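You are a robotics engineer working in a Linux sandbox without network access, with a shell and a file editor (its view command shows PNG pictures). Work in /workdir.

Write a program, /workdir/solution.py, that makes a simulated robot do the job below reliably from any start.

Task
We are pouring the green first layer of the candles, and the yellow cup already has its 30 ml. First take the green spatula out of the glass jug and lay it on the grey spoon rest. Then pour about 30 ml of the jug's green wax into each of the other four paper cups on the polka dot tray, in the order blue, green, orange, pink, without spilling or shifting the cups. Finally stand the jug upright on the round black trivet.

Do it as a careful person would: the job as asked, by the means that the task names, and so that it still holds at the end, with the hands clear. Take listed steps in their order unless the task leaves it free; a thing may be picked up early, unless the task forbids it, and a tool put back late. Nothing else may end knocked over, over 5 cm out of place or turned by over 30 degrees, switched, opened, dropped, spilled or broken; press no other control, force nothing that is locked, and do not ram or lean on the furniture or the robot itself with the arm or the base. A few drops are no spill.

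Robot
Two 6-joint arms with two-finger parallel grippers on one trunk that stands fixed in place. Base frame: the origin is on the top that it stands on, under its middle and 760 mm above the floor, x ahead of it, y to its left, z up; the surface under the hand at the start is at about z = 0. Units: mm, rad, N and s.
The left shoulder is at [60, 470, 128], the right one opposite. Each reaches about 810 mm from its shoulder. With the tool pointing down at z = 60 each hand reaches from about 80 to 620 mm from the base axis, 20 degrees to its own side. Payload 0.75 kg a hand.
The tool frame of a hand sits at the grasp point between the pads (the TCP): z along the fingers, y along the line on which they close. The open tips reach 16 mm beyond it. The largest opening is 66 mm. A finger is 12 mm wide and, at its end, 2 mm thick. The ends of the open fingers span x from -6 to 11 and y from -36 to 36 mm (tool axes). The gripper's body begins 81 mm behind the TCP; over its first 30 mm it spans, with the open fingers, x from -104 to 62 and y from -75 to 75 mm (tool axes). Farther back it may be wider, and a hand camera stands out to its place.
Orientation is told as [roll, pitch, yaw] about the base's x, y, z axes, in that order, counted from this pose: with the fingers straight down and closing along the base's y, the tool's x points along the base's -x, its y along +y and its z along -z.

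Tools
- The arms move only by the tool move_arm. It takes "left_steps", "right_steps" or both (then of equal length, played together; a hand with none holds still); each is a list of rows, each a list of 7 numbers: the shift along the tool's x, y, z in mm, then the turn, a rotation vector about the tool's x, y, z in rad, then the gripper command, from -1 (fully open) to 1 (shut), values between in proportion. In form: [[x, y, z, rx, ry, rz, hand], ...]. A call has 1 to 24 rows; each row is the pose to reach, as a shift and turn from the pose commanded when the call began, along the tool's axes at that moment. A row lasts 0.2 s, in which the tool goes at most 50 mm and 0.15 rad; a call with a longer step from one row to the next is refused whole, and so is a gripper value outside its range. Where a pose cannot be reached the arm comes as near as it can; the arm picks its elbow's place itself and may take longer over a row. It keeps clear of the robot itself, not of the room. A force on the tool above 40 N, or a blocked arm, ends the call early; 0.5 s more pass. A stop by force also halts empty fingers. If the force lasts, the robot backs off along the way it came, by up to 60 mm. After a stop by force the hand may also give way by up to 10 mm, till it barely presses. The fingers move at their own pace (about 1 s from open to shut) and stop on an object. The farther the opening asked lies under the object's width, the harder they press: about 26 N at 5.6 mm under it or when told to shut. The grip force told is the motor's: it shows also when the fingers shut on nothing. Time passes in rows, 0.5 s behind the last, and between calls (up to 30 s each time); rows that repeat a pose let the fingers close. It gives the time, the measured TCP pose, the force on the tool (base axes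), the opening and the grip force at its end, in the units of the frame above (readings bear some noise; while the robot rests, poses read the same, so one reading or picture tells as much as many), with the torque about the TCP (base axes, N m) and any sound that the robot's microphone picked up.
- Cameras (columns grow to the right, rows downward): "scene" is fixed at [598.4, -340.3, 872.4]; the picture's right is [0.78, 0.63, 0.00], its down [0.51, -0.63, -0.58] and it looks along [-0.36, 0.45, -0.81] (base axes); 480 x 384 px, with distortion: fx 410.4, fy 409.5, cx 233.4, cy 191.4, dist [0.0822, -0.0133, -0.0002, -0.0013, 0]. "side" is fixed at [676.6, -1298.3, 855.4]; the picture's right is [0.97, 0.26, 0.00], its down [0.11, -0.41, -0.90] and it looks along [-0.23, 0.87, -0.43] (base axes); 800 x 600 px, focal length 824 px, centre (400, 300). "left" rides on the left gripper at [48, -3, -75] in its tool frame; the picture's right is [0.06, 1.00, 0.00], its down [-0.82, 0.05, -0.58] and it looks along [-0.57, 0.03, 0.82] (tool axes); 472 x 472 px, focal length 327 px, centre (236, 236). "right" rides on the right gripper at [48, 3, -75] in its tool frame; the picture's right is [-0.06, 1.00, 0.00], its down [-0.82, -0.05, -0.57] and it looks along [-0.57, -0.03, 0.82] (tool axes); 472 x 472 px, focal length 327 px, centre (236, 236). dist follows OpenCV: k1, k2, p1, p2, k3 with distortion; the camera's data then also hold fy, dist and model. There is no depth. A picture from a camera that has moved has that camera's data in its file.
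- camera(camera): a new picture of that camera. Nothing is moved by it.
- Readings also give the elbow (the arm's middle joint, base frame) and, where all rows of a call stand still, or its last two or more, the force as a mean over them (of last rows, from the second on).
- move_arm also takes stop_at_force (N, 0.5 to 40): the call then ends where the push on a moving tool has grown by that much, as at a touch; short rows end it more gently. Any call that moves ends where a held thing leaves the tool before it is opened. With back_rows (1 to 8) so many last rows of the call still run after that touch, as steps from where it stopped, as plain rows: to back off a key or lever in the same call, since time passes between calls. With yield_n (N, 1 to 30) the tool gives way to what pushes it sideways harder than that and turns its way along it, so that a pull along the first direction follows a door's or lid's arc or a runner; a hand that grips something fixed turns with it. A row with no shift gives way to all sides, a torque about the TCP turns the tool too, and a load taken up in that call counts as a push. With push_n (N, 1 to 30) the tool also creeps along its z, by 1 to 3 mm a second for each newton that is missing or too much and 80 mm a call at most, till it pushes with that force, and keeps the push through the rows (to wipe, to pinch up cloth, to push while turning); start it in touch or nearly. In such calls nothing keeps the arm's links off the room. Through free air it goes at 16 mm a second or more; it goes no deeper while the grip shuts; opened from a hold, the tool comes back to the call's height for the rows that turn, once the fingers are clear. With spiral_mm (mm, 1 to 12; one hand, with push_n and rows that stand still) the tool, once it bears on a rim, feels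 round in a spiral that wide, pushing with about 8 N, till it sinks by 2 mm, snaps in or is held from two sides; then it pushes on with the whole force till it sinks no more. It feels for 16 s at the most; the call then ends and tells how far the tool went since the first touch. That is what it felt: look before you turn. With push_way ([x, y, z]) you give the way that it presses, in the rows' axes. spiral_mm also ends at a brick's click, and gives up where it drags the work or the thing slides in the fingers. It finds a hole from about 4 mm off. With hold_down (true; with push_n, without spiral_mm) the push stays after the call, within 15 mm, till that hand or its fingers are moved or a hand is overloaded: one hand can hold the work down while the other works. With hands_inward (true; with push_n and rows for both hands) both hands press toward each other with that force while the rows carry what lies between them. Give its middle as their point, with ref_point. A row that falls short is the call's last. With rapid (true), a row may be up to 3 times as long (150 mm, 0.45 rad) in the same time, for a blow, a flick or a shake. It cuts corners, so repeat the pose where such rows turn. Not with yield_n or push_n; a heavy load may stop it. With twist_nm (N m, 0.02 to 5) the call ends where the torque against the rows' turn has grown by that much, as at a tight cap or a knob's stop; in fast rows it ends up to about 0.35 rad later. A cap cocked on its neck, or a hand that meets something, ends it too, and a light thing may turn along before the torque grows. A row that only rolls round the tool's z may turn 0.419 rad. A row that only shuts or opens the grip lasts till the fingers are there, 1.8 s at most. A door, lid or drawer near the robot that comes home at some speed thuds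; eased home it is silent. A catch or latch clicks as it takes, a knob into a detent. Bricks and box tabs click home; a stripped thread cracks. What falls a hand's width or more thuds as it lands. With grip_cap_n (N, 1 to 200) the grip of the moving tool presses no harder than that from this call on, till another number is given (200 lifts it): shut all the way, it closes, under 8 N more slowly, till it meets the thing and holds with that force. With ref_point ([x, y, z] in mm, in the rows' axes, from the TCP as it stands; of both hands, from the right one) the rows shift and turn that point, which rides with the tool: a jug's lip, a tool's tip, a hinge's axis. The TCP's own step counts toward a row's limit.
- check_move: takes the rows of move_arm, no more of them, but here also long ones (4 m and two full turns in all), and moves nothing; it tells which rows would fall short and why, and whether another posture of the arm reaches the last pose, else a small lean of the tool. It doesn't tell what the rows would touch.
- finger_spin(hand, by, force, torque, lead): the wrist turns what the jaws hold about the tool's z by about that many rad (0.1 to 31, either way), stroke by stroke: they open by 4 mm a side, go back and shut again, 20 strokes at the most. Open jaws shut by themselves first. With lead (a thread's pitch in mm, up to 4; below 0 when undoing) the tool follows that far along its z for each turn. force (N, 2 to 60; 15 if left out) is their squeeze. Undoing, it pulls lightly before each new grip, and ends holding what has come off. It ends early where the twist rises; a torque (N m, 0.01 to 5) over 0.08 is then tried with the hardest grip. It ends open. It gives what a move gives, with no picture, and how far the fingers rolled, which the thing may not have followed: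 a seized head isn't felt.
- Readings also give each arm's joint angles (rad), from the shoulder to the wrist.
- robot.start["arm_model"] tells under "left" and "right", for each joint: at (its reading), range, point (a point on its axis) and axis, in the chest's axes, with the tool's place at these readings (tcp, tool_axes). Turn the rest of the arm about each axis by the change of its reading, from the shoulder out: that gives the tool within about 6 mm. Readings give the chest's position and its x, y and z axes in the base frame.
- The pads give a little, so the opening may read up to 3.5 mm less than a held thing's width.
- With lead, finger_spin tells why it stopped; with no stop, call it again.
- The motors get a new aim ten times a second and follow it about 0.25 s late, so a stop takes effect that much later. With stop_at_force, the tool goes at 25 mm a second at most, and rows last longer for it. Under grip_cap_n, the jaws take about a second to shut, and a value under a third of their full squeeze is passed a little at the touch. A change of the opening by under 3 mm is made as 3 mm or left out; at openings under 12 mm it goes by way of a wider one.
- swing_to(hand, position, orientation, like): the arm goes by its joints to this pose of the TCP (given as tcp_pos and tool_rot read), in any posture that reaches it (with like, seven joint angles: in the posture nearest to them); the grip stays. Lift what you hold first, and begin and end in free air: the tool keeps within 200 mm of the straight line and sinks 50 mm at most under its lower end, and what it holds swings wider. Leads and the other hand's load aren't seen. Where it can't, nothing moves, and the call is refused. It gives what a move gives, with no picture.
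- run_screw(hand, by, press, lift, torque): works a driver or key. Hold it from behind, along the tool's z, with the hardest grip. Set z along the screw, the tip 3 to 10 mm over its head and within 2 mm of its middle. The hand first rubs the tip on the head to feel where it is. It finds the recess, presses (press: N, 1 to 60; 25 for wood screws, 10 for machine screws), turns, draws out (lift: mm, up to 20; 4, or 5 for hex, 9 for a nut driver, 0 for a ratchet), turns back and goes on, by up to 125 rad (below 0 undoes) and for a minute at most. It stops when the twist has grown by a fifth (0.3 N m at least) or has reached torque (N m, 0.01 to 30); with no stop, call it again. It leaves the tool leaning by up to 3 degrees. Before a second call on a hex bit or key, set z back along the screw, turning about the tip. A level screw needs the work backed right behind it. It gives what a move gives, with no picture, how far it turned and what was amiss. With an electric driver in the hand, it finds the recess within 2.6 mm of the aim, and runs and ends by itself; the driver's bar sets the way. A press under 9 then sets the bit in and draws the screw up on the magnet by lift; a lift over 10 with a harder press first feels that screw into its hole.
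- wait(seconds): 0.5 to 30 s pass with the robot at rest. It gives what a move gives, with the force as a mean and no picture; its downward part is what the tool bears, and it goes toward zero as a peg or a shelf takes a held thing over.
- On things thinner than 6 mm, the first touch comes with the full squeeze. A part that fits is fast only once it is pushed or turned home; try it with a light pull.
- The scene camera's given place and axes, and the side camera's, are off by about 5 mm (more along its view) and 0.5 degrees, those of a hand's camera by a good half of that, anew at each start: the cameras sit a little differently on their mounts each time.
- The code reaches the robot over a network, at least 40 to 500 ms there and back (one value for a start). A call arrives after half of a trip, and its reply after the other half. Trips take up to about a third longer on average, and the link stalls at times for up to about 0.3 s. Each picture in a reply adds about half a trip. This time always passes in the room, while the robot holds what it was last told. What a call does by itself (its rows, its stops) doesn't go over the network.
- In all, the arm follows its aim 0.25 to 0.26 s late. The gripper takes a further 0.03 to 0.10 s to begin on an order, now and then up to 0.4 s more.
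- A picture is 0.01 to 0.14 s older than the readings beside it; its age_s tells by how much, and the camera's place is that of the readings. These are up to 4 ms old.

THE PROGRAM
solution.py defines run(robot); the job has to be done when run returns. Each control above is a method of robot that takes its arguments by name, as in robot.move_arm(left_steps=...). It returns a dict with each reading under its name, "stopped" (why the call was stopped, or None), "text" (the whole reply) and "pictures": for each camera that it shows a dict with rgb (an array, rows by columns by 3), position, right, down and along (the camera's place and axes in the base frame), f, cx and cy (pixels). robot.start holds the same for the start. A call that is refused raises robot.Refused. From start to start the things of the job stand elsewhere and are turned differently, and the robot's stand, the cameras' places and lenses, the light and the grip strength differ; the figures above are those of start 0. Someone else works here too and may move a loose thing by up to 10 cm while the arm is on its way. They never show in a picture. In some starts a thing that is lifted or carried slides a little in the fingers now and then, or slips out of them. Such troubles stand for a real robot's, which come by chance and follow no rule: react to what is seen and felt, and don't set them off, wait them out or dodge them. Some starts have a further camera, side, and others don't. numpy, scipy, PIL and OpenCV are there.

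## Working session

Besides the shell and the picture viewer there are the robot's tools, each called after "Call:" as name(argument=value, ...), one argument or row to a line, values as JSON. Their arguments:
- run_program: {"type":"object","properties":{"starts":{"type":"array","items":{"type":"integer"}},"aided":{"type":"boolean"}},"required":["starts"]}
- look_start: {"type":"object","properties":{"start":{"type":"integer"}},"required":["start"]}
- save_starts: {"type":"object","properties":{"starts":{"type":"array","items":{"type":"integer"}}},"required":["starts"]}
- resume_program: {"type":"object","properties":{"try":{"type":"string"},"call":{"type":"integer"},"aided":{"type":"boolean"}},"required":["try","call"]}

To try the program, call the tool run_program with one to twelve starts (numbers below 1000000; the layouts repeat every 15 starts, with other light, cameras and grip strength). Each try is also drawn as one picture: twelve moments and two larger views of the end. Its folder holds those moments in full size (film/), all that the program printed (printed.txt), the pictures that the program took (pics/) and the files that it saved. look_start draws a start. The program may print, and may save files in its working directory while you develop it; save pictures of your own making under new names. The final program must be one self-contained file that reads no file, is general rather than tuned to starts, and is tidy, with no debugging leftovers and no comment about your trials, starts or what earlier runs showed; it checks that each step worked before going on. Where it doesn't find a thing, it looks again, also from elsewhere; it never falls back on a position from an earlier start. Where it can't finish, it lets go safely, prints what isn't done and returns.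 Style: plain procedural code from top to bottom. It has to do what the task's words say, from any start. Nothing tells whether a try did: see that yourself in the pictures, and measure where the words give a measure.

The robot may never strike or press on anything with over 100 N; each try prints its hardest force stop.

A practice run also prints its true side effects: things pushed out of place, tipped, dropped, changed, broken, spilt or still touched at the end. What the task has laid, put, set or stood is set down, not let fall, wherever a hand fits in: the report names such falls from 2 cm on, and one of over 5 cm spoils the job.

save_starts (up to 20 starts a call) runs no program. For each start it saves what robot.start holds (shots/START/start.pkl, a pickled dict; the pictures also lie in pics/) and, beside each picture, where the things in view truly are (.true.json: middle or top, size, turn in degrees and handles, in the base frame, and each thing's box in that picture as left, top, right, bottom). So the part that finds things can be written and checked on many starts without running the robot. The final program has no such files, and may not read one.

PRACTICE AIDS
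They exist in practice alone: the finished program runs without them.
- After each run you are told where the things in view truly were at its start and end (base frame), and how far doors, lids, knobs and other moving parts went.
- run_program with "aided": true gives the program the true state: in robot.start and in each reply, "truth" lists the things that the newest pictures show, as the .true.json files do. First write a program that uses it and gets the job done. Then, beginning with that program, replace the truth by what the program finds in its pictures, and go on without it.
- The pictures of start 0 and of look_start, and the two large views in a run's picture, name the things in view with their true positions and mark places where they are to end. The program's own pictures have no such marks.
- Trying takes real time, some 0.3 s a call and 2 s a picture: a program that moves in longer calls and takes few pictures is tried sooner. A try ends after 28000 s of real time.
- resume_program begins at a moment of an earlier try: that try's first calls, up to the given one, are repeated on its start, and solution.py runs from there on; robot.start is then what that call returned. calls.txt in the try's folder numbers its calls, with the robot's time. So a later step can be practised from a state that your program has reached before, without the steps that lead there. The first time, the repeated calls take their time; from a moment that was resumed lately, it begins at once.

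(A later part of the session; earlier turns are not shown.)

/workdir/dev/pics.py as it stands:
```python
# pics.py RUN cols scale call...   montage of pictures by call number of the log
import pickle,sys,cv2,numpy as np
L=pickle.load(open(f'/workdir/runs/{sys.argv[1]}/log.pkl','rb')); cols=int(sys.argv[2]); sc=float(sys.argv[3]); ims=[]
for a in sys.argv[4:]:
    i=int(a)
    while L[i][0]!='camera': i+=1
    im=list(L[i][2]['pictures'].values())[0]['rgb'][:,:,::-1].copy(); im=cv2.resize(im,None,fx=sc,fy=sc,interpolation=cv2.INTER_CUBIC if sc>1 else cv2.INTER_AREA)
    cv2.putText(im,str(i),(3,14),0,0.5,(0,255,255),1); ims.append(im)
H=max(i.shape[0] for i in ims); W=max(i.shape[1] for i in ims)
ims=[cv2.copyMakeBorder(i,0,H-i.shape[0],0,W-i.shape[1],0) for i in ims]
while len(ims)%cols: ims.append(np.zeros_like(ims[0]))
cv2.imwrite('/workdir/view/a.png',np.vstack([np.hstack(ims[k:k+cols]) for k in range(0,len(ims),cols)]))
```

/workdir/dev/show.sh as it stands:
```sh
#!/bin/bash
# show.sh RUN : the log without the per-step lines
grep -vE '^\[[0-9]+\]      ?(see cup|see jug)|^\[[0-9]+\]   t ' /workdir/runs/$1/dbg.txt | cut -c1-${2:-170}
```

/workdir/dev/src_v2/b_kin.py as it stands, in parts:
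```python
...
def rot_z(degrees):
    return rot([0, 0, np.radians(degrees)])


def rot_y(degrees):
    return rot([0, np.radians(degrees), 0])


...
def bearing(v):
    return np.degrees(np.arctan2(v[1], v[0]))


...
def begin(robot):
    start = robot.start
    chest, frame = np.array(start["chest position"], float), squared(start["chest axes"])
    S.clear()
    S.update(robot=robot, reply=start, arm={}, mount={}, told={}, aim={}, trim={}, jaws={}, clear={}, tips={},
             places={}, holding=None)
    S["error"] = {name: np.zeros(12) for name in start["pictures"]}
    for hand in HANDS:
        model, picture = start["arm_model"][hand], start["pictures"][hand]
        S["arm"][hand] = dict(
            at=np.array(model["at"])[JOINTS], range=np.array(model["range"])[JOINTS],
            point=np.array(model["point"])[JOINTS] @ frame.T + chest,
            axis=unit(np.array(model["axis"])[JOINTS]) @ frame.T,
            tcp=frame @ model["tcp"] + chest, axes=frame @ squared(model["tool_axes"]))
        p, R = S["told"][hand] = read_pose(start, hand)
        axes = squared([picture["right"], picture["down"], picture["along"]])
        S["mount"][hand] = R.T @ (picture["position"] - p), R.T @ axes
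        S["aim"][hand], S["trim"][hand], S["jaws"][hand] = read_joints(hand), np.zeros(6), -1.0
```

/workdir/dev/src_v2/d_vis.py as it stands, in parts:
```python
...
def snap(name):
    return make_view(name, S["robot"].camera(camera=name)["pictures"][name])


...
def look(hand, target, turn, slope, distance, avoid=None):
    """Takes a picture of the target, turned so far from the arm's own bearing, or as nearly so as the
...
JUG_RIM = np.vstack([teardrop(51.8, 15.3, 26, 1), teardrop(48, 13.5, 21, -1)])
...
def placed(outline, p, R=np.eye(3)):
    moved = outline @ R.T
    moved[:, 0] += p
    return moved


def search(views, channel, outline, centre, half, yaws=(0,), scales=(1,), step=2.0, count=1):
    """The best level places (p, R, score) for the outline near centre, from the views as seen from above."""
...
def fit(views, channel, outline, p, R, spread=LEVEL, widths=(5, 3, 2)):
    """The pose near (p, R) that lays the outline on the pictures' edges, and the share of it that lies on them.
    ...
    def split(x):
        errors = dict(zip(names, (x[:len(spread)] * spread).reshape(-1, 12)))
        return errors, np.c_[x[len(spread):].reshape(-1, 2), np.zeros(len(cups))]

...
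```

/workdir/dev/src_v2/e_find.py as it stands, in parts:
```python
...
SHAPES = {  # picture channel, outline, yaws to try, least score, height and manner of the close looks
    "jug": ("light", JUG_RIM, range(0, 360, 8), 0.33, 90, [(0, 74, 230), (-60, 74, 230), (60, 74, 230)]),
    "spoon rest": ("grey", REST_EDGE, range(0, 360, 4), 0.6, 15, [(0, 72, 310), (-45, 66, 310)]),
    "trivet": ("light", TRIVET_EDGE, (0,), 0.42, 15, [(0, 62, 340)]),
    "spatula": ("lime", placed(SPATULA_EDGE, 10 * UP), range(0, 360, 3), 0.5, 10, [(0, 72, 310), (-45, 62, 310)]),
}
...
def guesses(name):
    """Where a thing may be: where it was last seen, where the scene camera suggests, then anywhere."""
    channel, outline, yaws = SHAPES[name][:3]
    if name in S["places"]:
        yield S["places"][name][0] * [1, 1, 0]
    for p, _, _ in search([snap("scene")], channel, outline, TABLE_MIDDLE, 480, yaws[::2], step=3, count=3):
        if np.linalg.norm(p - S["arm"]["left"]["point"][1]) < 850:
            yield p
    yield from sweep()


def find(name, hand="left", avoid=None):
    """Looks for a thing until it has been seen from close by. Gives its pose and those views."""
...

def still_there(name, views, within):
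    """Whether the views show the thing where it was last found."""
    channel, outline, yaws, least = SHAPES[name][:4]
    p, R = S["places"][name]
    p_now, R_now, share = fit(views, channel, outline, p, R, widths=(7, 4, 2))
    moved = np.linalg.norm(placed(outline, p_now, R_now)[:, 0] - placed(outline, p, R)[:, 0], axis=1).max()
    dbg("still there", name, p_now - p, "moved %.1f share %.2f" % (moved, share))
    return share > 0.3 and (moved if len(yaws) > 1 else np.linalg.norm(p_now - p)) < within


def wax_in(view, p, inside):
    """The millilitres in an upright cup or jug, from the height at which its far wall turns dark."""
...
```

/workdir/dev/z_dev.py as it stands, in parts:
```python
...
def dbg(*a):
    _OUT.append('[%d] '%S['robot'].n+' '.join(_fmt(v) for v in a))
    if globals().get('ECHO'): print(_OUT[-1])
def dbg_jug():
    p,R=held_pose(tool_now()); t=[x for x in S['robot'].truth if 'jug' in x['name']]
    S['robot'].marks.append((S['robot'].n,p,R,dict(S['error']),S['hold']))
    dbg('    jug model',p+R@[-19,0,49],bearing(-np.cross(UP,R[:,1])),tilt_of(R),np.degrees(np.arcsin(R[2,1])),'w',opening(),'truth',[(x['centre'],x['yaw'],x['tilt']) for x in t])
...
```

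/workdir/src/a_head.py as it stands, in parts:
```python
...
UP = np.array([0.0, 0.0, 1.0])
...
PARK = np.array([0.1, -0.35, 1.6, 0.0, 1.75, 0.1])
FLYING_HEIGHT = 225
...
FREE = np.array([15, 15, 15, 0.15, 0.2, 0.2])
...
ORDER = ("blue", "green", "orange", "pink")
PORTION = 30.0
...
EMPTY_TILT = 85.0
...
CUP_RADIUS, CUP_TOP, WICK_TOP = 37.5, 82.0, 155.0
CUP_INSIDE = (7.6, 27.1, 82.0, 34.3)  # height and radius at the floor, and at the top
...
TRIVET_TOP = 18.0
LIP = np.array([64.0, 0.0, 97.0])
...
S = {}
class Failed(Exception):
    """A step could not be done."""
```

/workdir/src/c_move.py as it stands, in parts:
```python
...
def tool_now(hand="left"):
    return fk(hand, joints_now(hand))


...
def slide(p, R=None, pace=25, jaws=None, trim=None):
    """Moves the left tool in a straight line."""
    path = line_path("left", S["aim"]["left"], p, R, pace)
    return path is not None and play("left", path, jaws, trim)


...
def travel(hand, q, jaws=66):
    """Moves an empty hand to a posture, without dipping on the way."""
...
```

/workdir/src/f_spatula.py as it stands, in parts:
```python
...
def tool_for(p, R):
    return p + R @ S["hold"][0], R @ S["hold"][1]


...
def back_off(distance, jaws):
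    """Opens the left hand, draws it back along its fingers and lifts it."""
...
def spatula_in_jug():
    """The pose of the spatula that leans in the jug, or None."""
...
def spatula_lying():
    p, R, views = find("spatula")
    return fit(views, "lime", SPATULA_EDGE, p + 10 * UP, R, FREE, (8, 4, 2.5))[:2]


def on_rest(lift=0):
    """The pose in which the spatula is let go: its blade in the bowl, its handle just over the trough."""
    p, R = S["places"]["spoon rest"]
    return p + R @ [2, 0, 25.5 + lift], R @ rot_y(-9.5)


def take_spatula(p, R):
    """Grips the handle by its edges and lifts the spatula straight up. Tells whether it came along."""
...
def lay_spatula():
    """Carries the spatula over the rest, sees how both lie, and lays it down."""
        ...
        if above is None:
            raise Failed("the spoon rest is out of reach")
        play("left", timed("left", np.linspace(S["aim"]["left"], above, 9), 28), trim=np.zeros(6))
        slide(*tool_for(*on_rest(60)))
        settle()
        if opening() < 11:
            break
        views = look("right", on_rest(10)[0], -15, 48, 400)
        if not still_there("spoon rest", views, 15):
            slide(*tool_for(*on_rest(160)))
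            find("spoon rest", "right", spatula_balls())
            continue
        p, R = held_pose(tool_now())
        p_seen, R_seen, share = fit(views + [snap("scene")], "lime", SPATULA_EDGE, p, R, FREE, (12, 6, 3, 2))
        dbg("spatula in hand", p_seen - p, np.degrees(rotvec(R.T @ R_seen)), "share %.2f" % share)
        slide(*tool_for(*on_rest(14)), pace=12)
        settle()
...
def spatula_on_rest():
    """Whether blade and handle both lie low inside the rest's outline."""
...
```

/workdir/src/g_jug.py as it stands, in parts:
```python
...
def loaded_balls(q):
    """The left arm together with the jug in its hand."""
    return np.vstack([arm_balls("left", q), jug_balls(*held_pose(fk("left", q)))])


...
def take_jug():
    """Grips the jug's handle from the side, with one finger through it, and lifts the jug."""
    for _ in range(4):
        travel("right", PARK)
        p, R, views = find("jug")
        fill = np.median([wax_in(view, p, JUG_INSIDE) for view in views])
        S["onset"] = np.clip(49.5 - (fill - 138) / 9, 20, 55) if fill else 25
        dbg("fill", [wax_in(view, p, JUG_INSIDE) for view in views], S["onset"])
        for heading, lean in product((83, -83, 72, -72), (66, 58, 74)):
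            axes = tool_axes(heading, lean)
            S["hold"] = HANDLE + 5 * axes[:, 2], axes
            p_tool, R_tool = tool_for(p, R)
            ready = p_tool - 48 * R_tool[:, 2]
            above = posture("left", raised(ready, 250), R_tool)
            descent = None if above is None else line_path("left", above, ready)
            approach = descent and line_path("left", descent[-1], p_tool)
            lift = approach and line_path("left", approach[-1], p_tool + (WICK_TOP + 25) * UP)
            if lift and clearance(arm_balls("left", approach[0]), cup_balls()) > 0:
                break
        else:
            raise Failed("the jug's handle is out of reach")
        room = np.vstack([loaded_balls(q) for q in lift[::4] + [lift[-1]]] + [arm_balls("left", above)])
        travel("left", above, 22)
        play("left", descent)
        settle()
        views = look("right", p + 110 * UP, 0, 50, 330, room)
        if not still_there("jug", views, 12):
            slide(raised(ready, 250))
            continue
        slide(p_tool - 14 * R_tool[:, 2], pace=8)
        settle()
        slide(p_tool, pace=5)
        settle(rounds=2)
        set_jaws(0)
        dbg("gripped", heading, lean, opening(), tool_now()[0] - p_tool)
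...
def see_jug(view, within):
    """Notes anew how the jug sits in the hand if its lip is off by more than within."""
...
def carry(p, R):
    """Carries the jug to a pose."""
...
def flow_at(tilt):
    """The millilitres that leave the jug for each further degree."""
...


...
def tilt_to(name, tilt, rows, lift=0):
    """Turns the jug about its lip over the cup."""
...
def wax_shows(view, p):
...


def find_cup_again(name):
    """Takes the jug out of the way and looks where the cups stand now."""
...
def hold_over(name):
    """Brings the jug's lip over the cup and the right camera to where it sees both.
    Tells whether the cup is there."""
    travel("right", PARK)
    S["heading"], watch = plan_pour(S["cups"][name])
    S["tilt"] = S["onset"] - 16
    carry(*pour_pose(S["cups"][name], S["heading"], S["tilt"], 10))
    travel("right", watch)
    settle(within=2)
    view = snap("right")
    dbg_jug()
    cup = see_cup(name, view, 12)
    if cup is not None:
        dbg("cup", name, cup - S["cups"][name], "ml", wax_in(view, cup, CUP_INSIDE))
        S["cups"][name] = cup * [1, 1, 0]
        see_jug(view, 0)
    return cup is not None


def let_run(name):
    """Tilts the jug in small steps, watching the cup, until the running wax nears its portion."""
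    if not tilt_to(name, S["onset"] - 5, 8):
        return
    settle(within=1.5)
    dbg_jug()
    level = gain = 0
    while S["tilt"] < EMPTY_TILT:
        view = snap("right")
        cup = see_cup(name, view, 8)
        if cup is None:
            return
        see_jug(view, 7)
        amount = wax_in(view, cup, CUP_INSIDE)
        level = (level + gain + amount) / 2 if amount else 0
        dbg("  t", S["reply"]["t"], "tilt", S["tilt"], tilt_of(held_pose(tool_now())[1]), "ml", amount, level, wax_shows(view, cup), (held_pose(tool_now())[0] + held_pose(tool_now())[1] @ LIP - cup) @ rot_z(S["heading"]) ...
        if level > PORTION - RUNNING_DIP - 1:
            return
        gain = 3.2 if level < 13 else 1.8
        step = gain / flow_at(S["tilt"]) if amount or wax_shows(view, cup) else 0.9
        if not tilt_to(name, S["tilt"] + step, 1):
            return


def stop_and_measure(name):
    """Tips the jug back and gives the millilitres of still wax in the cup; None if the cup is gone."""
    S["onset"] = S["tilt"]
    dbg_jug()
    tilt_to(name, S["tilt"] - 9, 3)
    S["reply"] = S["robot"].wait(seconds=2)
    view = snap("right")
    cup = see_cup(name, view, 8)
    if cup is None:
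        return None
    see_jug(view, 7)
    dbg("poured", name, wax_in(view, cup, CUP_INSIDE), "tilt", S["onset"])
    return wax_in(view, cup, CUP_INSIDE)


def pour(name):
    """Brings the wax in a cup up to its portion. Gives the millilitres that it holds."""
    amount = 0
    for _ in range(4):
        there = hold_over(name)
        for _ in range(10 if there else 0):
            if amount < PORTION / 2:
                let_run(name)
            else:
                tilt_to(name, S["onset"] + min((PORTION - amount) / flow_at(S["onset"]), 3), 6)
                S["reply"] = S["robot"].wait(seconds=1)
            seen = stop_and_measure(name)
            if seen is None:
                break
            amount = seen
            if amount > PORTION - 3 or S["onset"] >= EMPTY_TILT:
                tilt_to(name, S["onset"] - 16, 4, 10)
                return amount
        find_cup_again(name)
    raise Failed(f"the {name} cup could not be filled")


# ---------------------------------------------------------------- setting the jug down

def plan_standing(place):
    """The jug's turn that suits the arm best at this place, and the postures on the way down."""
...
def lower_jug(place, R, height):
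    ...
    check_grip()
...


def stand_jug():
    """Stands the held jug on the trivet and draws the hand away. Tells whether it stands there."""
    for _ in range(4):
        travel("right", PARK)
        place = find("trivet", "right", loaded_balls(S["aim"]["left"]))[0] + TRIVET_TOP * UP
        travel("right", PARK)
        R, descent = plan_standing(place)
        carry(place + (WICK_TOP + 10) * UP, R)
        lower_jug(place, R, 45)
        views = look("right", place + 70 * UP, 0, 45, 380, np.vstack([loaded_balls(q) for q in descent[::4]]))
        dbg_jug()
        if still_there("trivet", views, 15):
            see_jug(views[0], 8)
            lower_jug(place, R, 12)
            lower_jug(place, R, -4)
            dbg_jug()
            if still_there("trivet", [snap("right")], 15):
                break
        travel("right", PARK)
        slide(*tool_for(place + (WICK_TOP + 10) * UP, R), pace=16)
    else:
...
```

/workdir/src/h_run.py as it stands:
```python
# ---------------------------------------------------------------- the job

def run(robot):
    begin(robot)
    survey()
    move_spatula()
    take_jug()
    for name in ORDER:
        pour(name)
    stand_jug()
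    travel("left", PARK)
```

```bash
cd /workdir; dev/show.sh 016_start1 140; dev/show.sh 016_start3 140; grep -h "see jug" runs/016_start4/dbg.txt | awk 'NR%4==1' | cut -c1-100
```

```text
[25] cups blue:[334.6 -58.2   0. ] green:[248.  -58.3   0. ] orange:[285.8  59.6   0. ] pink:[392.   27.8   0. ] yellow:[ 318.9 -148.6    0.
[30] find spoon rest [-76.  69.   0.] [26. -9.  0.] 24.0 score 0.43
[34] find spoon rest [266. 258.   0.] [262. 270.   0.] 92.0 score 0.82
[34]   found [261.2 272.1   0. ] 90.0
[42] find jug [437. 156.   0.] [437. 156.   0.] -136.0 score 0.42
[42]   found [436.2 156.9   0. ] -131.2
[44] spatula in jug [448.1 196.3  96.2] [14.7 51.4 84.5] share 0.80
[50] at spatula 37 0 [0.2 1.4 1.9] share 0.95
[58] gripped 17.5 [-0.1  0.8  0.9]
[66] still there spoon rest [-3.  -9.2 -0. ] moved 9.9 share 0.57
[67] spatula in hand [-1.5 -1.5 -5.7] [7.6 0.4 0.6] share 0.97
[73] down [ 0.3  0.1 -0.4]
[84] on rest [-68.8   1.8  16.6] [81.2  3.3 16.7] score 0.76 share 0.95
[92] find jug [436.2 156.9   0. ] [436.2 156.9   0. ] -128.0 score 0.45
[92]   found [436.3 157.    0. ] -130.8
[92] fill (163.9 156.4 160.0) 47.1
[100] still there jug [-2.9 -1.  -0. ] moved 4.3 share 0.53
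[104] gripped 83 66 9.9 [-0.2 -1.   0. ]
[107]     jug model [448.6 171.2  74.1] -130.7 0.2 -0.2 w 9.2 truth (((449.0 171.0 74.0) -132.0 3))
[109] plan -126 slack 0.29 320 0 60 23 way 0.21 watch 0.41
[114]     jug model [396.7  27.5 246.4] -126.2 31.3 0.1 w 9.2 truth (((397.0 28.0 248.0) -128.0 32))
[114] cup blue [-0.1  0.3  0.2] ml 0.0
[116]     jug model [395.1  25.8 239.4] -126.2 42.1 -0.3 w 9.2 truth (((394.0 25.0 241.0) -124.0 42))
[147]     jug model [391.9  22.1 241.2] -126.2 51.5 -0.1 w 9.2 truth (((390.0 21.0 242.0) -123.0 52))
[150] poured blue 32.6 tilt 51.8
[152] plan -144 slack 0.20 320 20 60 8 way 0.22 watch 0.28
[157]     jug model [332.5   3.2 249.6] -144.0 35.8 0.1 w 9.2 truth (((331.0 3.0 252.0) -142.0 36))
[157] cup green [-0.4 -0.2 -0.3] ml 0.0
[161]     jug model [329.    1.6 240.3] -144.1 46.8 -0.4 w 9.2 truth (((327.0 0.0 241.0) -141.0 47))
[192]     jug model [326.4  -2.1 241.1] -143.8 55.4 -0.1 w 9.2 truth (((324.0 -4.0 242.0) -140.0 56))
[195] poured green 31.6 tilt 55.8
[197] plan -129 slack 0.35 320 0 60 11 way 0.28 watch 0.14
[202]     jug model [350.5 140.4 249.6] -129.2 39.7 0.1 w 9.2 truth (((349.0 138.0 250.0) -127.0 40))
[202] cup orange [-0.3  0.4 -0.4] ml 0.0
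[206]     jug model [348.6 136.2 242.9] -129.1 50.8 0.0 w 9.2 truth (((348.0 135.0 245.0) -129.0 51))
[241]     jug model [342.7 130.9 241.8] -129.1 61.0 -0.0 w 9.2 truth (((342.0 130.0 244.0) -129.0 61))
[244] poured orange 30.7 tilt 61.5
[246] plan -123 slack 0.34 320 0 56 8 way 0.36 watch 0.23
[249]     jug model [448.8 112.7 252.2] -123.0 45.3 0.2 w 9.2 truth (((448.0 112.0 254.0) -123.0 45))
[249] cup pink [-0.3  0.7  0.5] ml 0.0
[253]     jug model [443.4 109.1 238.2] -123.0 56.8 -0.5 w 9.2 truth (((443.0 107.0 239.0) -124.0 56))
[292]     jug model [435.3 101.3 236.5] -123.0 68.8 -0.2 w 9.2 truth (((434.0 99.0 237.0) -124.0 68))
[295] poured pink 28.8 tilt 69.1
[300] find trivet [581.  39.   0.] [585.  47.   0.] 0.0 score 0.68
[300]   found [584.5  45.4   0. ] -0.2
[301] stand -95 slack 0.18 8
[307]     jug model [585.7  65.7 107.9] -94.9 0.0 -0.5 w 9.2 truth (((585.0 65.0 109.0) -95.0 1))
[307] still there trivet [ 1.3 -3.7 -0. ] moved 17.1 share 0.37
[309]     jug model [586.5  64.2  66.5] -94.9 -0.8 -0.2 w 9.2 truth (((586.0 63.0 68.0) -95.0 1))
[310] still there trivet [-0.3  0.4  0. ] moved 1.0 share 0.51
[319]     jug model [539.3  75.5 241.4] -94.5 -0.9 -0.0 w 26.0 truth (((586.0 62.0 67.0) -95.0 0))
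[319] standing [-0.8 -1.   0.2] 0.6 -96.1 share 0.71
cpu 26 robot 419 calls 321
[25] cups blue:[330.5 -58.8   0. ] green:[243.9 -58.7   0. ] orange:[282.5  63.    0. ] pink:[388.4  26.8   0. ] yellow:[ 314.4 -148.9    0.
[30] find spoon rest [260. 264.   0.] [258. 270.   0.] 92.0 score 0.79
[30]   found [258.1 271.7   0. ] 89.7
[38] find jug [434. 153.   0.] [434. 155.   0.] -136.0 score 0.41
[38]   found [432.7 155.5   0. ] -131.3
[40] spatula in jug [445.3 195.2  95.6] [15.4 51.4 84.4] share 0.82
[44] at spatula 37 0 [0.3 1.  2.1] share 0.96
[51] gripped 17.7 [0.2 0.1 0.9]
[58] still there spoon rest [-2.2 -9.7  0. ] moved 10.1 share 0.62
[59] spatula in hand [-2.7  0.4 -7.5] [ 9.2 -0.1 -0.1] share 1.00
[62] down [ 0.3 -0.5 -0.3]
[74] on rest [-66.2   7.4  20.9] [83.7  8.2 14.9] score 0.71 share 0.98
[82] find jug [432.7 155.5   0. ] [432.7 155.5   0. ] -128.0 score 0.42
[82]   found [432.6 155.5   0. ] -131.1
[82] fill (159.4 154.9 161.7) 47.1
[90] still there jug [-1.8 -0.7 -0. ] moved 2.3 share 0.53
[95] gripped 83 66 10.8 [ 0.5 -1.1  0.8]
[99]     jug model [445.4 170.   75.5] -131.2 0.1 0.1 w 9.7 truth (((451.0 170.0 74.0) -129.0 3))
[101] plan -126 slack 0.29 320 0 60 23 way 0.20 watch 0.42
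[107]     jug model [391.5  25.7 247. ] -126.1 30.9 0.2 w 9.6 truth (((397.0 26.0 248.0) -125.0 32))
[107] cup blue [ 0.8 -0.2  0.2] ml 0.0
[110]     jug model [391.8  24.2 241.1] -126.0 42.2 0.2 w 9.6 truth (((393.0 23.0 242.0) -119.0 43))
[139]     jug model [390.4  21.5 243.2] -125.4 50.7 0.3 w 9.5 truth (((391.0 21.0 244.0) -117.0 51))
[142] poured blue 31.5 tilt 51.1
[144] plan -144 slack 0.18 320 20 60 8 way 0.22 watch 0.24
[149]     jug model [329.1   2.3 247.7] -144.1 35.4 0.1 w 9.5 truth (((329.0 3.0 250.0) -138.0 36))
[149] cup green [ 0.8 -1.1 -0.1] ml 0.0
[152]     jug model [326.3   0.4 241.6] -144.1 46.4 0.0 w 9.5 truth (((329.0 -3.0 241.0) -140.0 46))
[187]     jug model [322.9  -5.3 244.1] -144.4 55.6 0.4 w 9.3 truth (((325.0 -8.0 243.0) -139.0 55))
[190] poured green 29.1 tilt 56.2
[192] plan -126 slack 0.32 320 0 60 12 way 0.21 watch 0.14
[197]     jug model [344.1 147.2 249.8] -126.0 40.3 -0.1 w 9.3 truth (((348.0 145.0 248.0) -123.0 40))
[197] cup orange [-0.8 -0.4 -0.1] ml 0.0
[200]     jug model [339.5 143.1 242.8] -126.1 51.2 0.1 w 9.3 truth (((342.0 140.0 244.0) -126.0 50))
[235]     jug model [335.6 135.9 241.8] -125.9 61.4 -0.0 w 9.3 truth (((338.0 133.0 243.0) -126.0 60))
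[238] poured orange 28.1 tilt 62.0
[240] plan -123 slack 0.34 320 0 56 9 way 0.36 watch 0.24
[243]     jug model [445.2 112.3 252.1] -122.7 46.2 0.0 w 9.3 truth (((449.0 110.0 254.0) -123.0 45))
[243] cup pink [0.4 1.  0.1] ml 0.0
[245]     jug model [441.4 107.3 242.8] -123.1 57.0 0.2 w 9.3 truth (((443.0 105.0 243.0) -123.0 55))
[286]     jug model [434.2  97.6 238. ] -122.9 69.3 -0.2 w 9.3 truth (((436.0 95.0 238.0) -124.0 67))
[289] poured pink 30.9 tilt 69.8
[294] find trivet [578.  48.   0.] [574.  38.   0.] 0.0 score 0.69
[294]   found [575.   38.6  -0. ] -7.8
[295] stand -95 slack 0.19 8
[301]     jug model [576.8  59.4 105.2] -94.6 0.3 -0.5 w 9.3 truth (((580.0 59.0 108.0) -95.0 2))
[301] still there trivet [0.6 1.2 0. ] moved 1.5 share 0.50
[304]     jug model [578.8  57.4  71.8] -94.7 -0.9 0.8 w 9.3 truth (((587.0 59.0 68.0) -95.0 2))
[305] still there trivet [0.8 1.  0. ] moved 1.3 share 0.50
[314]     jug model [531.3  73.3 246.7] -94.1 -0.3 0.2 w 26.3 truth (((588.0 57.0 67.0) -95.0 0))
[314] standing [ 7.1 -2.1 -0.1] 1.1 -97.1 share 0.70
cpu 23 robot 466 calls 316
[113]     see jug [3.3 1.3 2.3] [-0.9 -0.4  0.6] share 0.56
[123]     see jug [ 0.4 -1.1  0.2] [-1.1  0.4  0.2] share 0.75
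[131]     see jug [ 0.4 -0.   0.2] [-0.   0.3  0.3] share 0.79
[139]     see jug [ 0.8  0.4 -0.6] [0.6 0.2 0.3] share 0.81
[147]     see jug [ 1.9  0.3 -0.6] [0.6 0.  0.7] share 0.84
[164]     see jug [ 1.5 -1.9 -3.8] [-4.1  0.7  1.2] share 0.72
[172]     see jug [ 2.  -3.1 -2.8] [-1.9  0.4  2.1] share 0.81
[180]     see jug [ 1.6 -3.  -4. ] [-1.3  0.4  1.9] share 0.88
[188]     see jug [ 1.5 -3.1 -4.2] [-1.3  0.4  1.8] share 0.88
[204]     see jug [-1.  -0.9  0.6] [-0.6 -0.7  0.1] share 0.53
[212]     see jug [-0.5 -2.8  0.7] [-0.4 -0.4  1.6] share 0.48
[220]     see jug [-0.7 -2.7  0.6] [-0.2 -0.5  1.8] share 0.52
[228]     see jug [-0.1 -2.3 -0.3] [-0.4 -0.4  1.9] share 0.53
[236]     see jug [-0.1 -3.3  0.5] [-0.2 -0.3  2.3] share 0.51
[251]     see jug [ 0.1  2.2 -1.1] [ 0.7  0.1 -0.4] share 0.89
[259]     see jug [ 0.5  1.9 -1.5] [2.3 0.1 0.1] share 0.93
[267]     see jug [ 0.5  2.  -2.1] [ 1.7 -0.1  0. ] share 0.95
[275]     see jug [ 0.2  2.  -2. ] [ 0.1 -0.2 -0.3] share 0.93
[283]     see jug [ 0.1  2.  -2.1] [ 0.2 -0.3 -0.3] share 0.91
```

View /workdir/runs/016_start4/film.png

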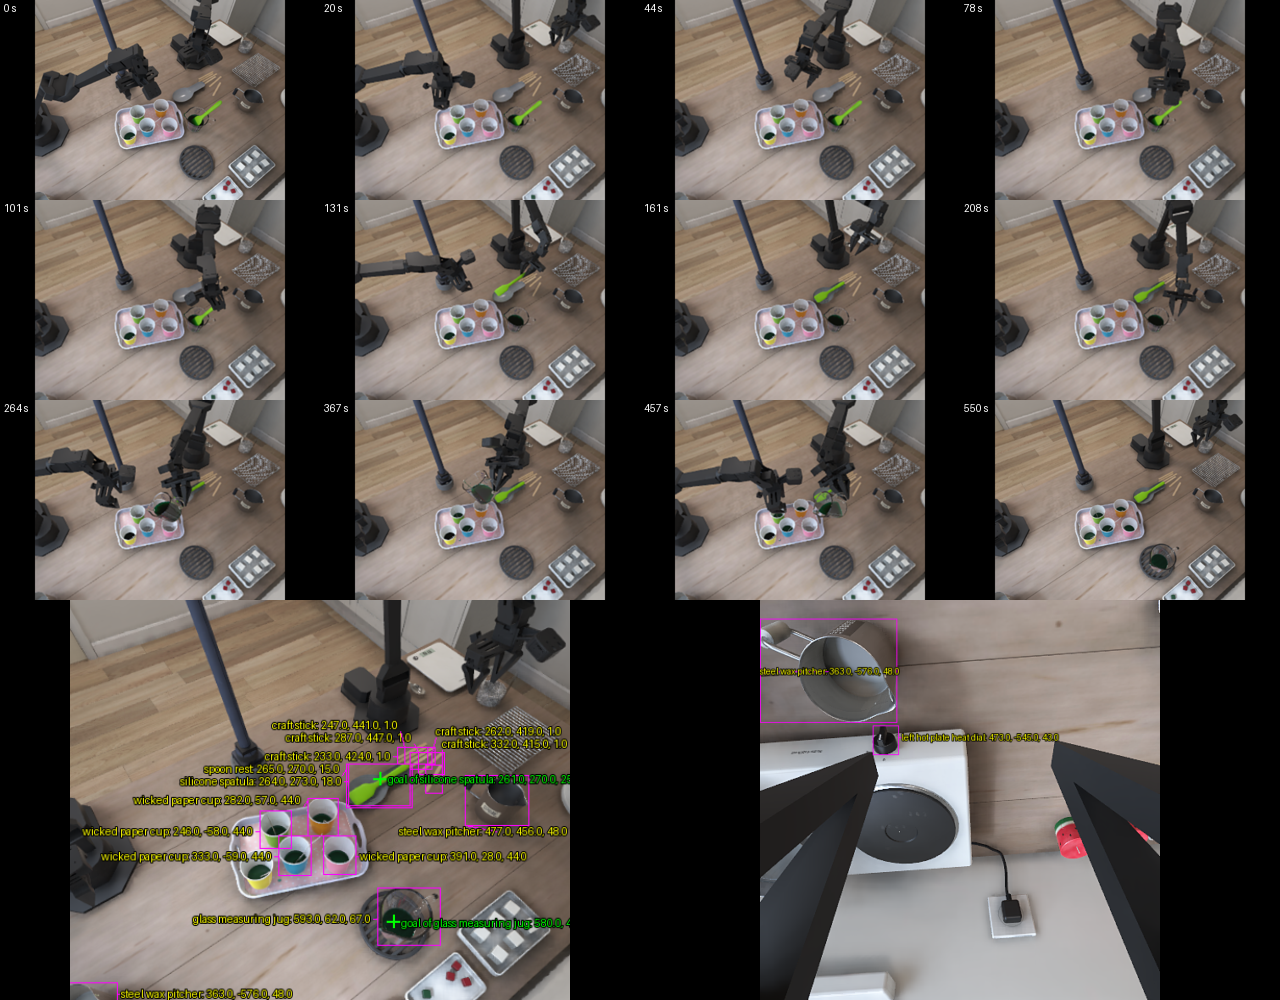

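```bash
cd /workdir; cat > dev/lip.py <<'E'
# lip.py RUN... : true lip relative to the nearest true cup while pouring (heading frame)
exec(open('/workdir/dev/off.py').read()); import re
for run in sys.argv[1:]:
    log=pickle.load(open(f'/workdir/runs/{run}/log.pkl','rb')); txt=open(f'/workdir/runs/{run}/dbg.txt').read()
    cur=None; rows={}
    for l in txt.split('\n'):
        m=re.match(r'\[(\d+)\] cup (\w+)',l)
        if m: cur=m.group(2)
        m=re.match(r'\[(\d+)\]   t .*(True)',l)
        if m:
            tr=log[int(m.group(1))][2].get('truth') or []
            j=[x for x in tr if 'jug' in x['name']]; cups=[np.array(x['centre']) for x in tr if 'cup' in x['name']]
            if not j or not cups: continue
            j=j[0]; R=rot_z(j['yaw'])@rot_y(j['tilt']); lip=j['centre']+R@(LIP-[-19,0,49])
            c=min(cups,key=lambda c:np.linalg.norm((c-lip)[:2])); rows.setdefault(cur,[]).append((lip-c*[1,1,0])@rot_z(j['yaw']))
    print(run,*[f'{k} {np.mean(v,0)}' for k,v in rows.items()])
E
python dev/lip.py 016_start1 016_start3 016_start4; sed -i 's/^/ /' /dev/null; python - <<'E'
import pickle
log=pickle.load(open('/workdir/runs/016_start3/log.pkl','rb'))
print([x for x in log[139][2]['truth'] if 'jug' in x['name']])
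E
grep -hE "see jug" runs/016_start3/dbg.txt | awk 'NR%3==1' | cut -c1-100; python dev/pics.py 016_start3 4 0.8 107 111 149 153 197 201 243 246
```

```text
016_start1 blue [ -8.6   5.2 208.1] green [ -8.7   8.6 202.1] orange [ -7.9   0.1 196.8] pink [ -7.4  -4.6 183.1]
016_start3 blue [ -8.5  14.4 210.3] green [ -6.8  13.2 202.9] orange [ -3.8   2.4 197.5] pink [ -4.5   0.4 183.3]
016_start4 blue [ -5.4   0.8 211.6] green [ -7.6   7.1 198. ] orange [ -7.2   7.1 199.4] pink [ -6.2  -0.4 189.7]
[{'name': 'glass measuring jug', 'centre': [391.0, 21.0, 244.0], 'size': [145.0, 104.0, 99.0], 'yaw': -117.0, 'tilt': 51, 'foot_top_z': [153.0, 336.0]}]
[107]     see jug [-0.9  5.3 -0.7] [ 1.   0.2 -3.8] share 0.55
[115]     see jug [ 3.8 -3.2 -0.8] [1.1 0.6 4.6] share 0.71
[121]     see jug [ 4.1 -2.3 -0.8] [0.3 0.5 4.4] share 0.77
[127]     see jug [ 4.5 -2.  -1.3] [1.  0.3 4.5] share 0.83
[133]     see jug [ 4.4 -1.9 -1.5] [0.7 0.4 4.2] share 0.85
[139]     see jug [ 4.3 -1.7 -1.2] [1.  0.2 4.2] share 0.84
[153]     see jug [ 2.4 -2.9 -2.5] [-4.4  0.7  2.4] share 0.70
[159]     see jug [ 2.3 -2.4 -2.8] [-5.   0.6  2.3] share 0.71
[165]     see jug [ 1.8 -2.7 -3.4] [-4.5  0.6  2.4] share 0.70
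[171]     see jug [ 1.  -2.8 -3.8] [0.3 0.5 2.2] share 0.72
[177]     see jug [ 1.4 -2.9 -3.2] [0.1 0.5 2.4] share 0.70
[183]     see jug [ 1.3 -2.6 -3.8] [-0.3  0.6  2.4] share 0.69
[190]     see jug [ 1.7 -2.7 -2.4] [-4.7  0.7  2.2] share 0.70
[203]     see jug [ 1.   0.1 -1.2] [1.  0.2 0.4] share 0.85
[209]     see jug [ 1.   0.2 -1.6] [1.4 0.3 0.1] share 0.88
[215]     see jug [ 0.4  0.  -1.8] [1.8 0.2 0.1] share 0.91
[221]     see jug [ 0.6 -0.2 -2.1] [-1.2 -0.  -0.2] share 0.92
[227]     see jug [ 0.2 -0.7 -2.2] [-1.7 -0.1 -0.4] share 0.87
[233]     see jug [-0.1 -0.8 -2. ] [-1.5 -0.2 -0.4] share 0.87
[243]     see jug [0.9 0.2 0.4] [0.5 0.3 0.1] share 0.70
[250]     see jug [ 0.1  1.  -1.6] [ 1.2  0.2 -0.2] share 0.92
[256]     see jug [-0.1  0.5 -1.7] [ 1.1  0.1 -0.1] share 0.95
[262]     see jug [ 0.7  0.7 -2.2] [ 0.7 -0.1 -0. ] share 0.92
[268]     see jug [-0.2  0.2 -2.4] [ 1.1 -0.3 -0.2] share 0.94
[274]     see jug [-1.   0.4 -2.7] [ 2.1 -0.3 -0.3] share 0.90
[280]     see jug [-0.7  0.2 -2.6] [ 1.1 -0.5 -0.3] share 0.86
[286]     see jug [-0.9  0.1 -2.4] [ 0.9 -0.4 -0.8] share 0.88sed: couldn't edit /dev/null: not a regular file
```

View /workdir/view/a.png

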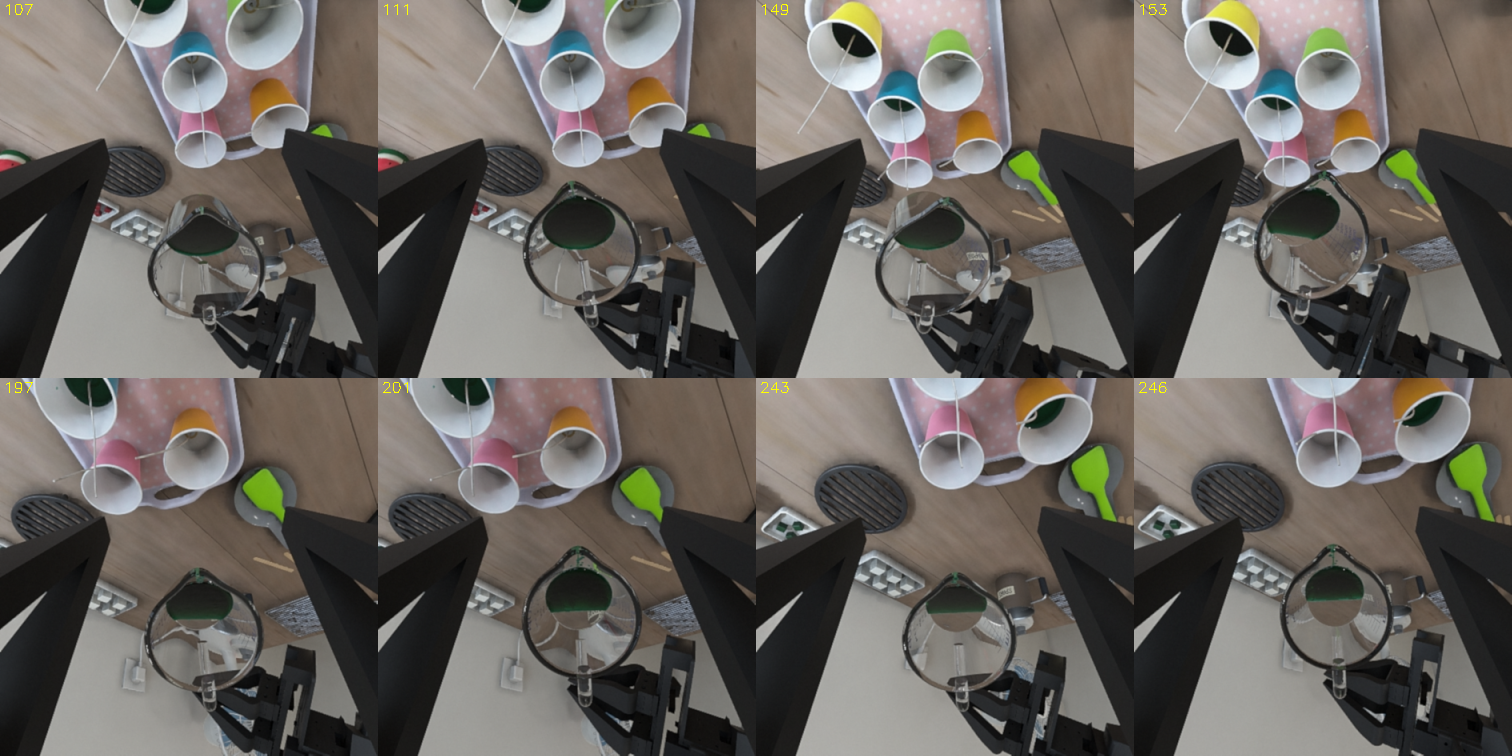

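```bash
cd /workdir; python - <<'E'
def sub(f,a,b,n=1):
    s=open(f).read(); assert s.count(a)>=1,(f,a); open(f,'w').write(s.replace(a,b,n))
sub('src/e_find.py','''        if np.linalg.norm(p - S["arm"]["left"]["point"][1]) < 850:''','''        if p[0] > 80 and np.linalg.norm(p - S["arm"]["left"]["point"][1]) < 850:''')
sub('src/e_find.py','''def still_there(name, views, within):
    """Whether the views show the thing where it was last found."""
    channel, outline, yaws, least = SHAPES[name][:4]
    p, R = S["places"][name]
    p_now, R_now, share = fit(views, channel, outline, p, R, widths=(7, 4, 2))
    moved = np.linalg.norm(placed(outline, p_now, R_now)[:, 0] - placed(outline, p, R)[:, 0], axis=1).max()
    dbg("still there", name, p_now - p, "moved %.1f share %.2f" % (moved, share))
    return share > 0.3 and (moved if len(yaws) > 1 else np.linalg.norm(p_now - p)) < within
''','''def still_there(name, views, shift, turn=180):
    """Whether the views show the thing within so many mm and degrees of where it was last found."""
    p, R = S["places"][name]
    p_now, R_now, share = fit(views, *SHAPES[name][:2], p, R, widths=(7, 4, 2))
    dbg("still there", name, p_now - p, "turn %.1f share %.2f" % (bearing(R_now[:, 0] @ R), share))
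    return share > 0.28 and np.linalg.norm(p_now - p) < shift and abs(bearing(R_now[:, 0] @ R)) <= turn
''')
sub('src/f_spatula.py','still_there("spoon rest", views, 15)','still_there("spoon rest", views, 18, 7)')
sub('src/g_jug.py','still_there("jug", views, 12)','still_there("jug", views, 13, 22)')
sub('src/g_jug.py','''        see_jug(view, 0)
''','''        see_jug(view, 10)
''')
sub('src/g_jug.py','''        see_jug(view, 7)
        amount = wax_in(view, cup, CUP_INSIDE)
        level''','''        amount = wax_in(view, cup, CUP_INSIDE)
        running = amount or wax_shows(view, cup)
        see_jug(view, 7 if running else 3)
        level''')
sub('src/g_jug.py','''if amount or wax_shows(view, cup) else 0.9''','''if running else 0.9''')
sub('src/g_jug.py','''    if cup is None:
        return None
    see_jug(view, 7)
''','''    if cup is None:
        return None
''')
sub('src/g_jug.py','see_jug(views[0], 8)','see_jug(views[0], 14)')
s=open('src/g_jug.py').read()
a=s.index('def pour(name):'); b=s.index('# ---------------------------------------------------------------- setting the jug down')
s=s[:a]+'''def pour(name):
    """Brings the wax in a cup up to its portion."""
    if not S["holding"]:
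        take_jug()
    if not hold_over(name):
        find_cup_again(name)
        raise Failed(f"the {name} cup has been moved")
    for _ in range(10):
        missing = PORTION - S["amounts"][name]
        if missing > PORTION / 2:
            let_run(name)
        elif missing > 3:
            tilt_to(name, S["onset"] + min(missing / flow_at(S["onset"]), 3), 6)
            S["reply"] = S["robot"].wait(seconds=1)
        if not stop_and_measure(name):
            raise Failed(f"the {name} cup was lost from sight")
        if S["amounts"][name] >= PORTION - 3 or S["onset"] >= EMPTY_TILT:
            break
    tilt_to(name, S["onset"] - 16, 4, 10)


'''+s[b:]
open('src/g_jug.py','w').write(s)
sub('src/g_jug.py','''    """Tips the jug back and gives the millilitres of still wax in the cup; None if the cup is gone."""''','''    """Tips the jug back and measures the still wax in the cup. Tells whether the cup was seen."""''')
sub('src/g_jug.py','''    if cup is None:
        return None
    dbg("poured", name, wax_in(view, cup, CUP_INSIDE), "tilt", S["onset"])
    return wax_in(view, cup, CUP_INSIDE)
''','''    if cup is not None:
        S["amounts"][name] = wax_in(view, cup, CUP_INSIDE)
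        dbg("poured", name, S["amounts"][name], "tilt", S["onset"])
    return cup is not None
''')
sub('src/b_kin.py','''             places={}, holding=None)''','''             places={}, holding=None, amounts=dict.fromkeys(ORDER, 0.0))''')
s=open('src/g_jug.py').read()
a=s.index('def stand_jug():')
s=s[:a]+'''def jug_on_trivet():
    """Whether the jug stands upright near the trivet's middle."""
    if "trivet" not in S["places"]:
        return False
    place = S["places"]["trivet"][0]
    views = [view for manner in SHAPES["jug"][5] for view in look("left", place + 100 * UP, *manner)]
    p, R, score = search(views, "light", JUG_RIM, place + TRIVET_TOP * UP, 80, SHAPES["jug"][2])[0]
    p, R, share = fit(views, "light", JUG_RIM, p, R, FREE)
    dbg("standing", p - place, np.degrees(np.arccos(R[2, 2])), bearing(R[:, 0]), "score %.2f share %.2f" % (score, share))
    return (share > 0.35 and np.linalg.norm((p - place)[:2]) < 27 and abs(p[2] - TRIVET_TOP) < 9 and R[2, 2] > 0.99)


def stand_jug():
    """Stands the jug on the trivet and draws the hand away."""
    if not S["holding"]:
        if jug_on_trivet():
            return
        take_jug()
    travel("right", PARK)
    place = find("trivet", "right", loaded_balls(S["aim"]["left"]))[0] + TRIVET_TOP * UP
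    travel("right", PARK)
    R, descent = plan_standing(place)
    carry(place + (WICK_TOP + 10) * UP, R)
    lower_jug(place, R, 45)
    views = look("right", place + 70 * UP, 0, 45, 380, np.vstack([loaded_balls(q) for q in descent[::4]]))
    dbg_jug()
    if still_there("trivet", views, 15):
        see_jug(views[0], 14)
        lower_jug(place, R, 12)
        lower_jug(place, R, -4)
        dbg_jug()
        if still_there("trivet", [snap("right")], 15):
            back_off(48, 26)
    travel("right", PARK)
    if S["holding"]:
        lower_jug(place, R, WICK_TOP + 10)
        raise Failed("the trivet has been moved")
    if not jug_on_trivet():
        raise Failed("the jug does not stand on the trivet")


'''
open('src/g_jug.py','w').write(s)
sub('src/f_spatula.py','''    for _ in range(4):
        find("spoon rest")
        if take_spatula(*(spatula_in_jug() or spatula_lying())):
            lay_spatula()
            if spatula_on_rest():
                return
    raise Failed("the spatula does not lie on the spoon rest")
''','''    if not S["holding"]:
        find("spoon rest")
        if not take_spatula(*(spatula_in_jug() or spatula_lying())):
            raise Failed("the spatula could not be taken")
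    lay_spatula()
    if not spatula_on_rest():
        raise Failed("the spatula does not lie on the spoon rest")
''')
open('src/h_run.py','w').write('''# ---------------------------------------------------------------- the job

def attempt(step, *arguments):
    """Tries a step until it has worked, five times at the most."""
    for tries_left in range(4, -1, -1):
        try:
            return step(*arguments)
        except (Failed, S["robot"].Refused) as reason:
            dbg("FAILED", step.__name__, arguments, str(reason))
            if not tries_left:
                raise Failed(str(reason)) from reason


def clear_hands():
    """Sets down what the left hand still holds, and parks both arms."""
    travel("right", PARK)
    if S["holding"] == "jug":
        p, R = S["places"]["jug"]
        carry(p + (WICK_TOP + 25) * UP, R)
        for height in (30, -4):
            lower_jug(p, R, height)
    elif S["holding"] == "spatula":
        for lift in (160, 14, 0):
            slide(*tool_for(*on_rest(lift)), pace=12)
    if S["holding"] or tool_now()[0][2] < FLYING_HEIGHT - 30:
        back_off(48, 26)
    travel("left", PARK)


def run(robot):
    begin(robot)
    steps = [("finding the cups", survey), ("laying the spatula on the spoon rest", move_spatula),
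             *[(f"pouring into the {name} cup", pour, name) for name in ORDER],
             ("standing the jug on the trivet", stand_jug)]
    try:
        while steps:
            attempt(*steps[0][1:])
            steps.pop(0)
    except Failed as reason:
        print(f"Stopped, as {reason}. Not done:", "; ".join(step[0] for step in steps))
    try:
        attempt(clear_hands)
    except Failed as reason:
        print(f"The hands are not clear, as {reason}.")
    for name, amount in S["amounts"].items():
        print(f"{name} cup: {amount:.0f} ml" + ("" if abs(amount - PORTION) < 6 else f", not the {PORTION:.0f} ml asked for"))
''')
E
dev/build.sh
```

```text
1307 solution.py
```

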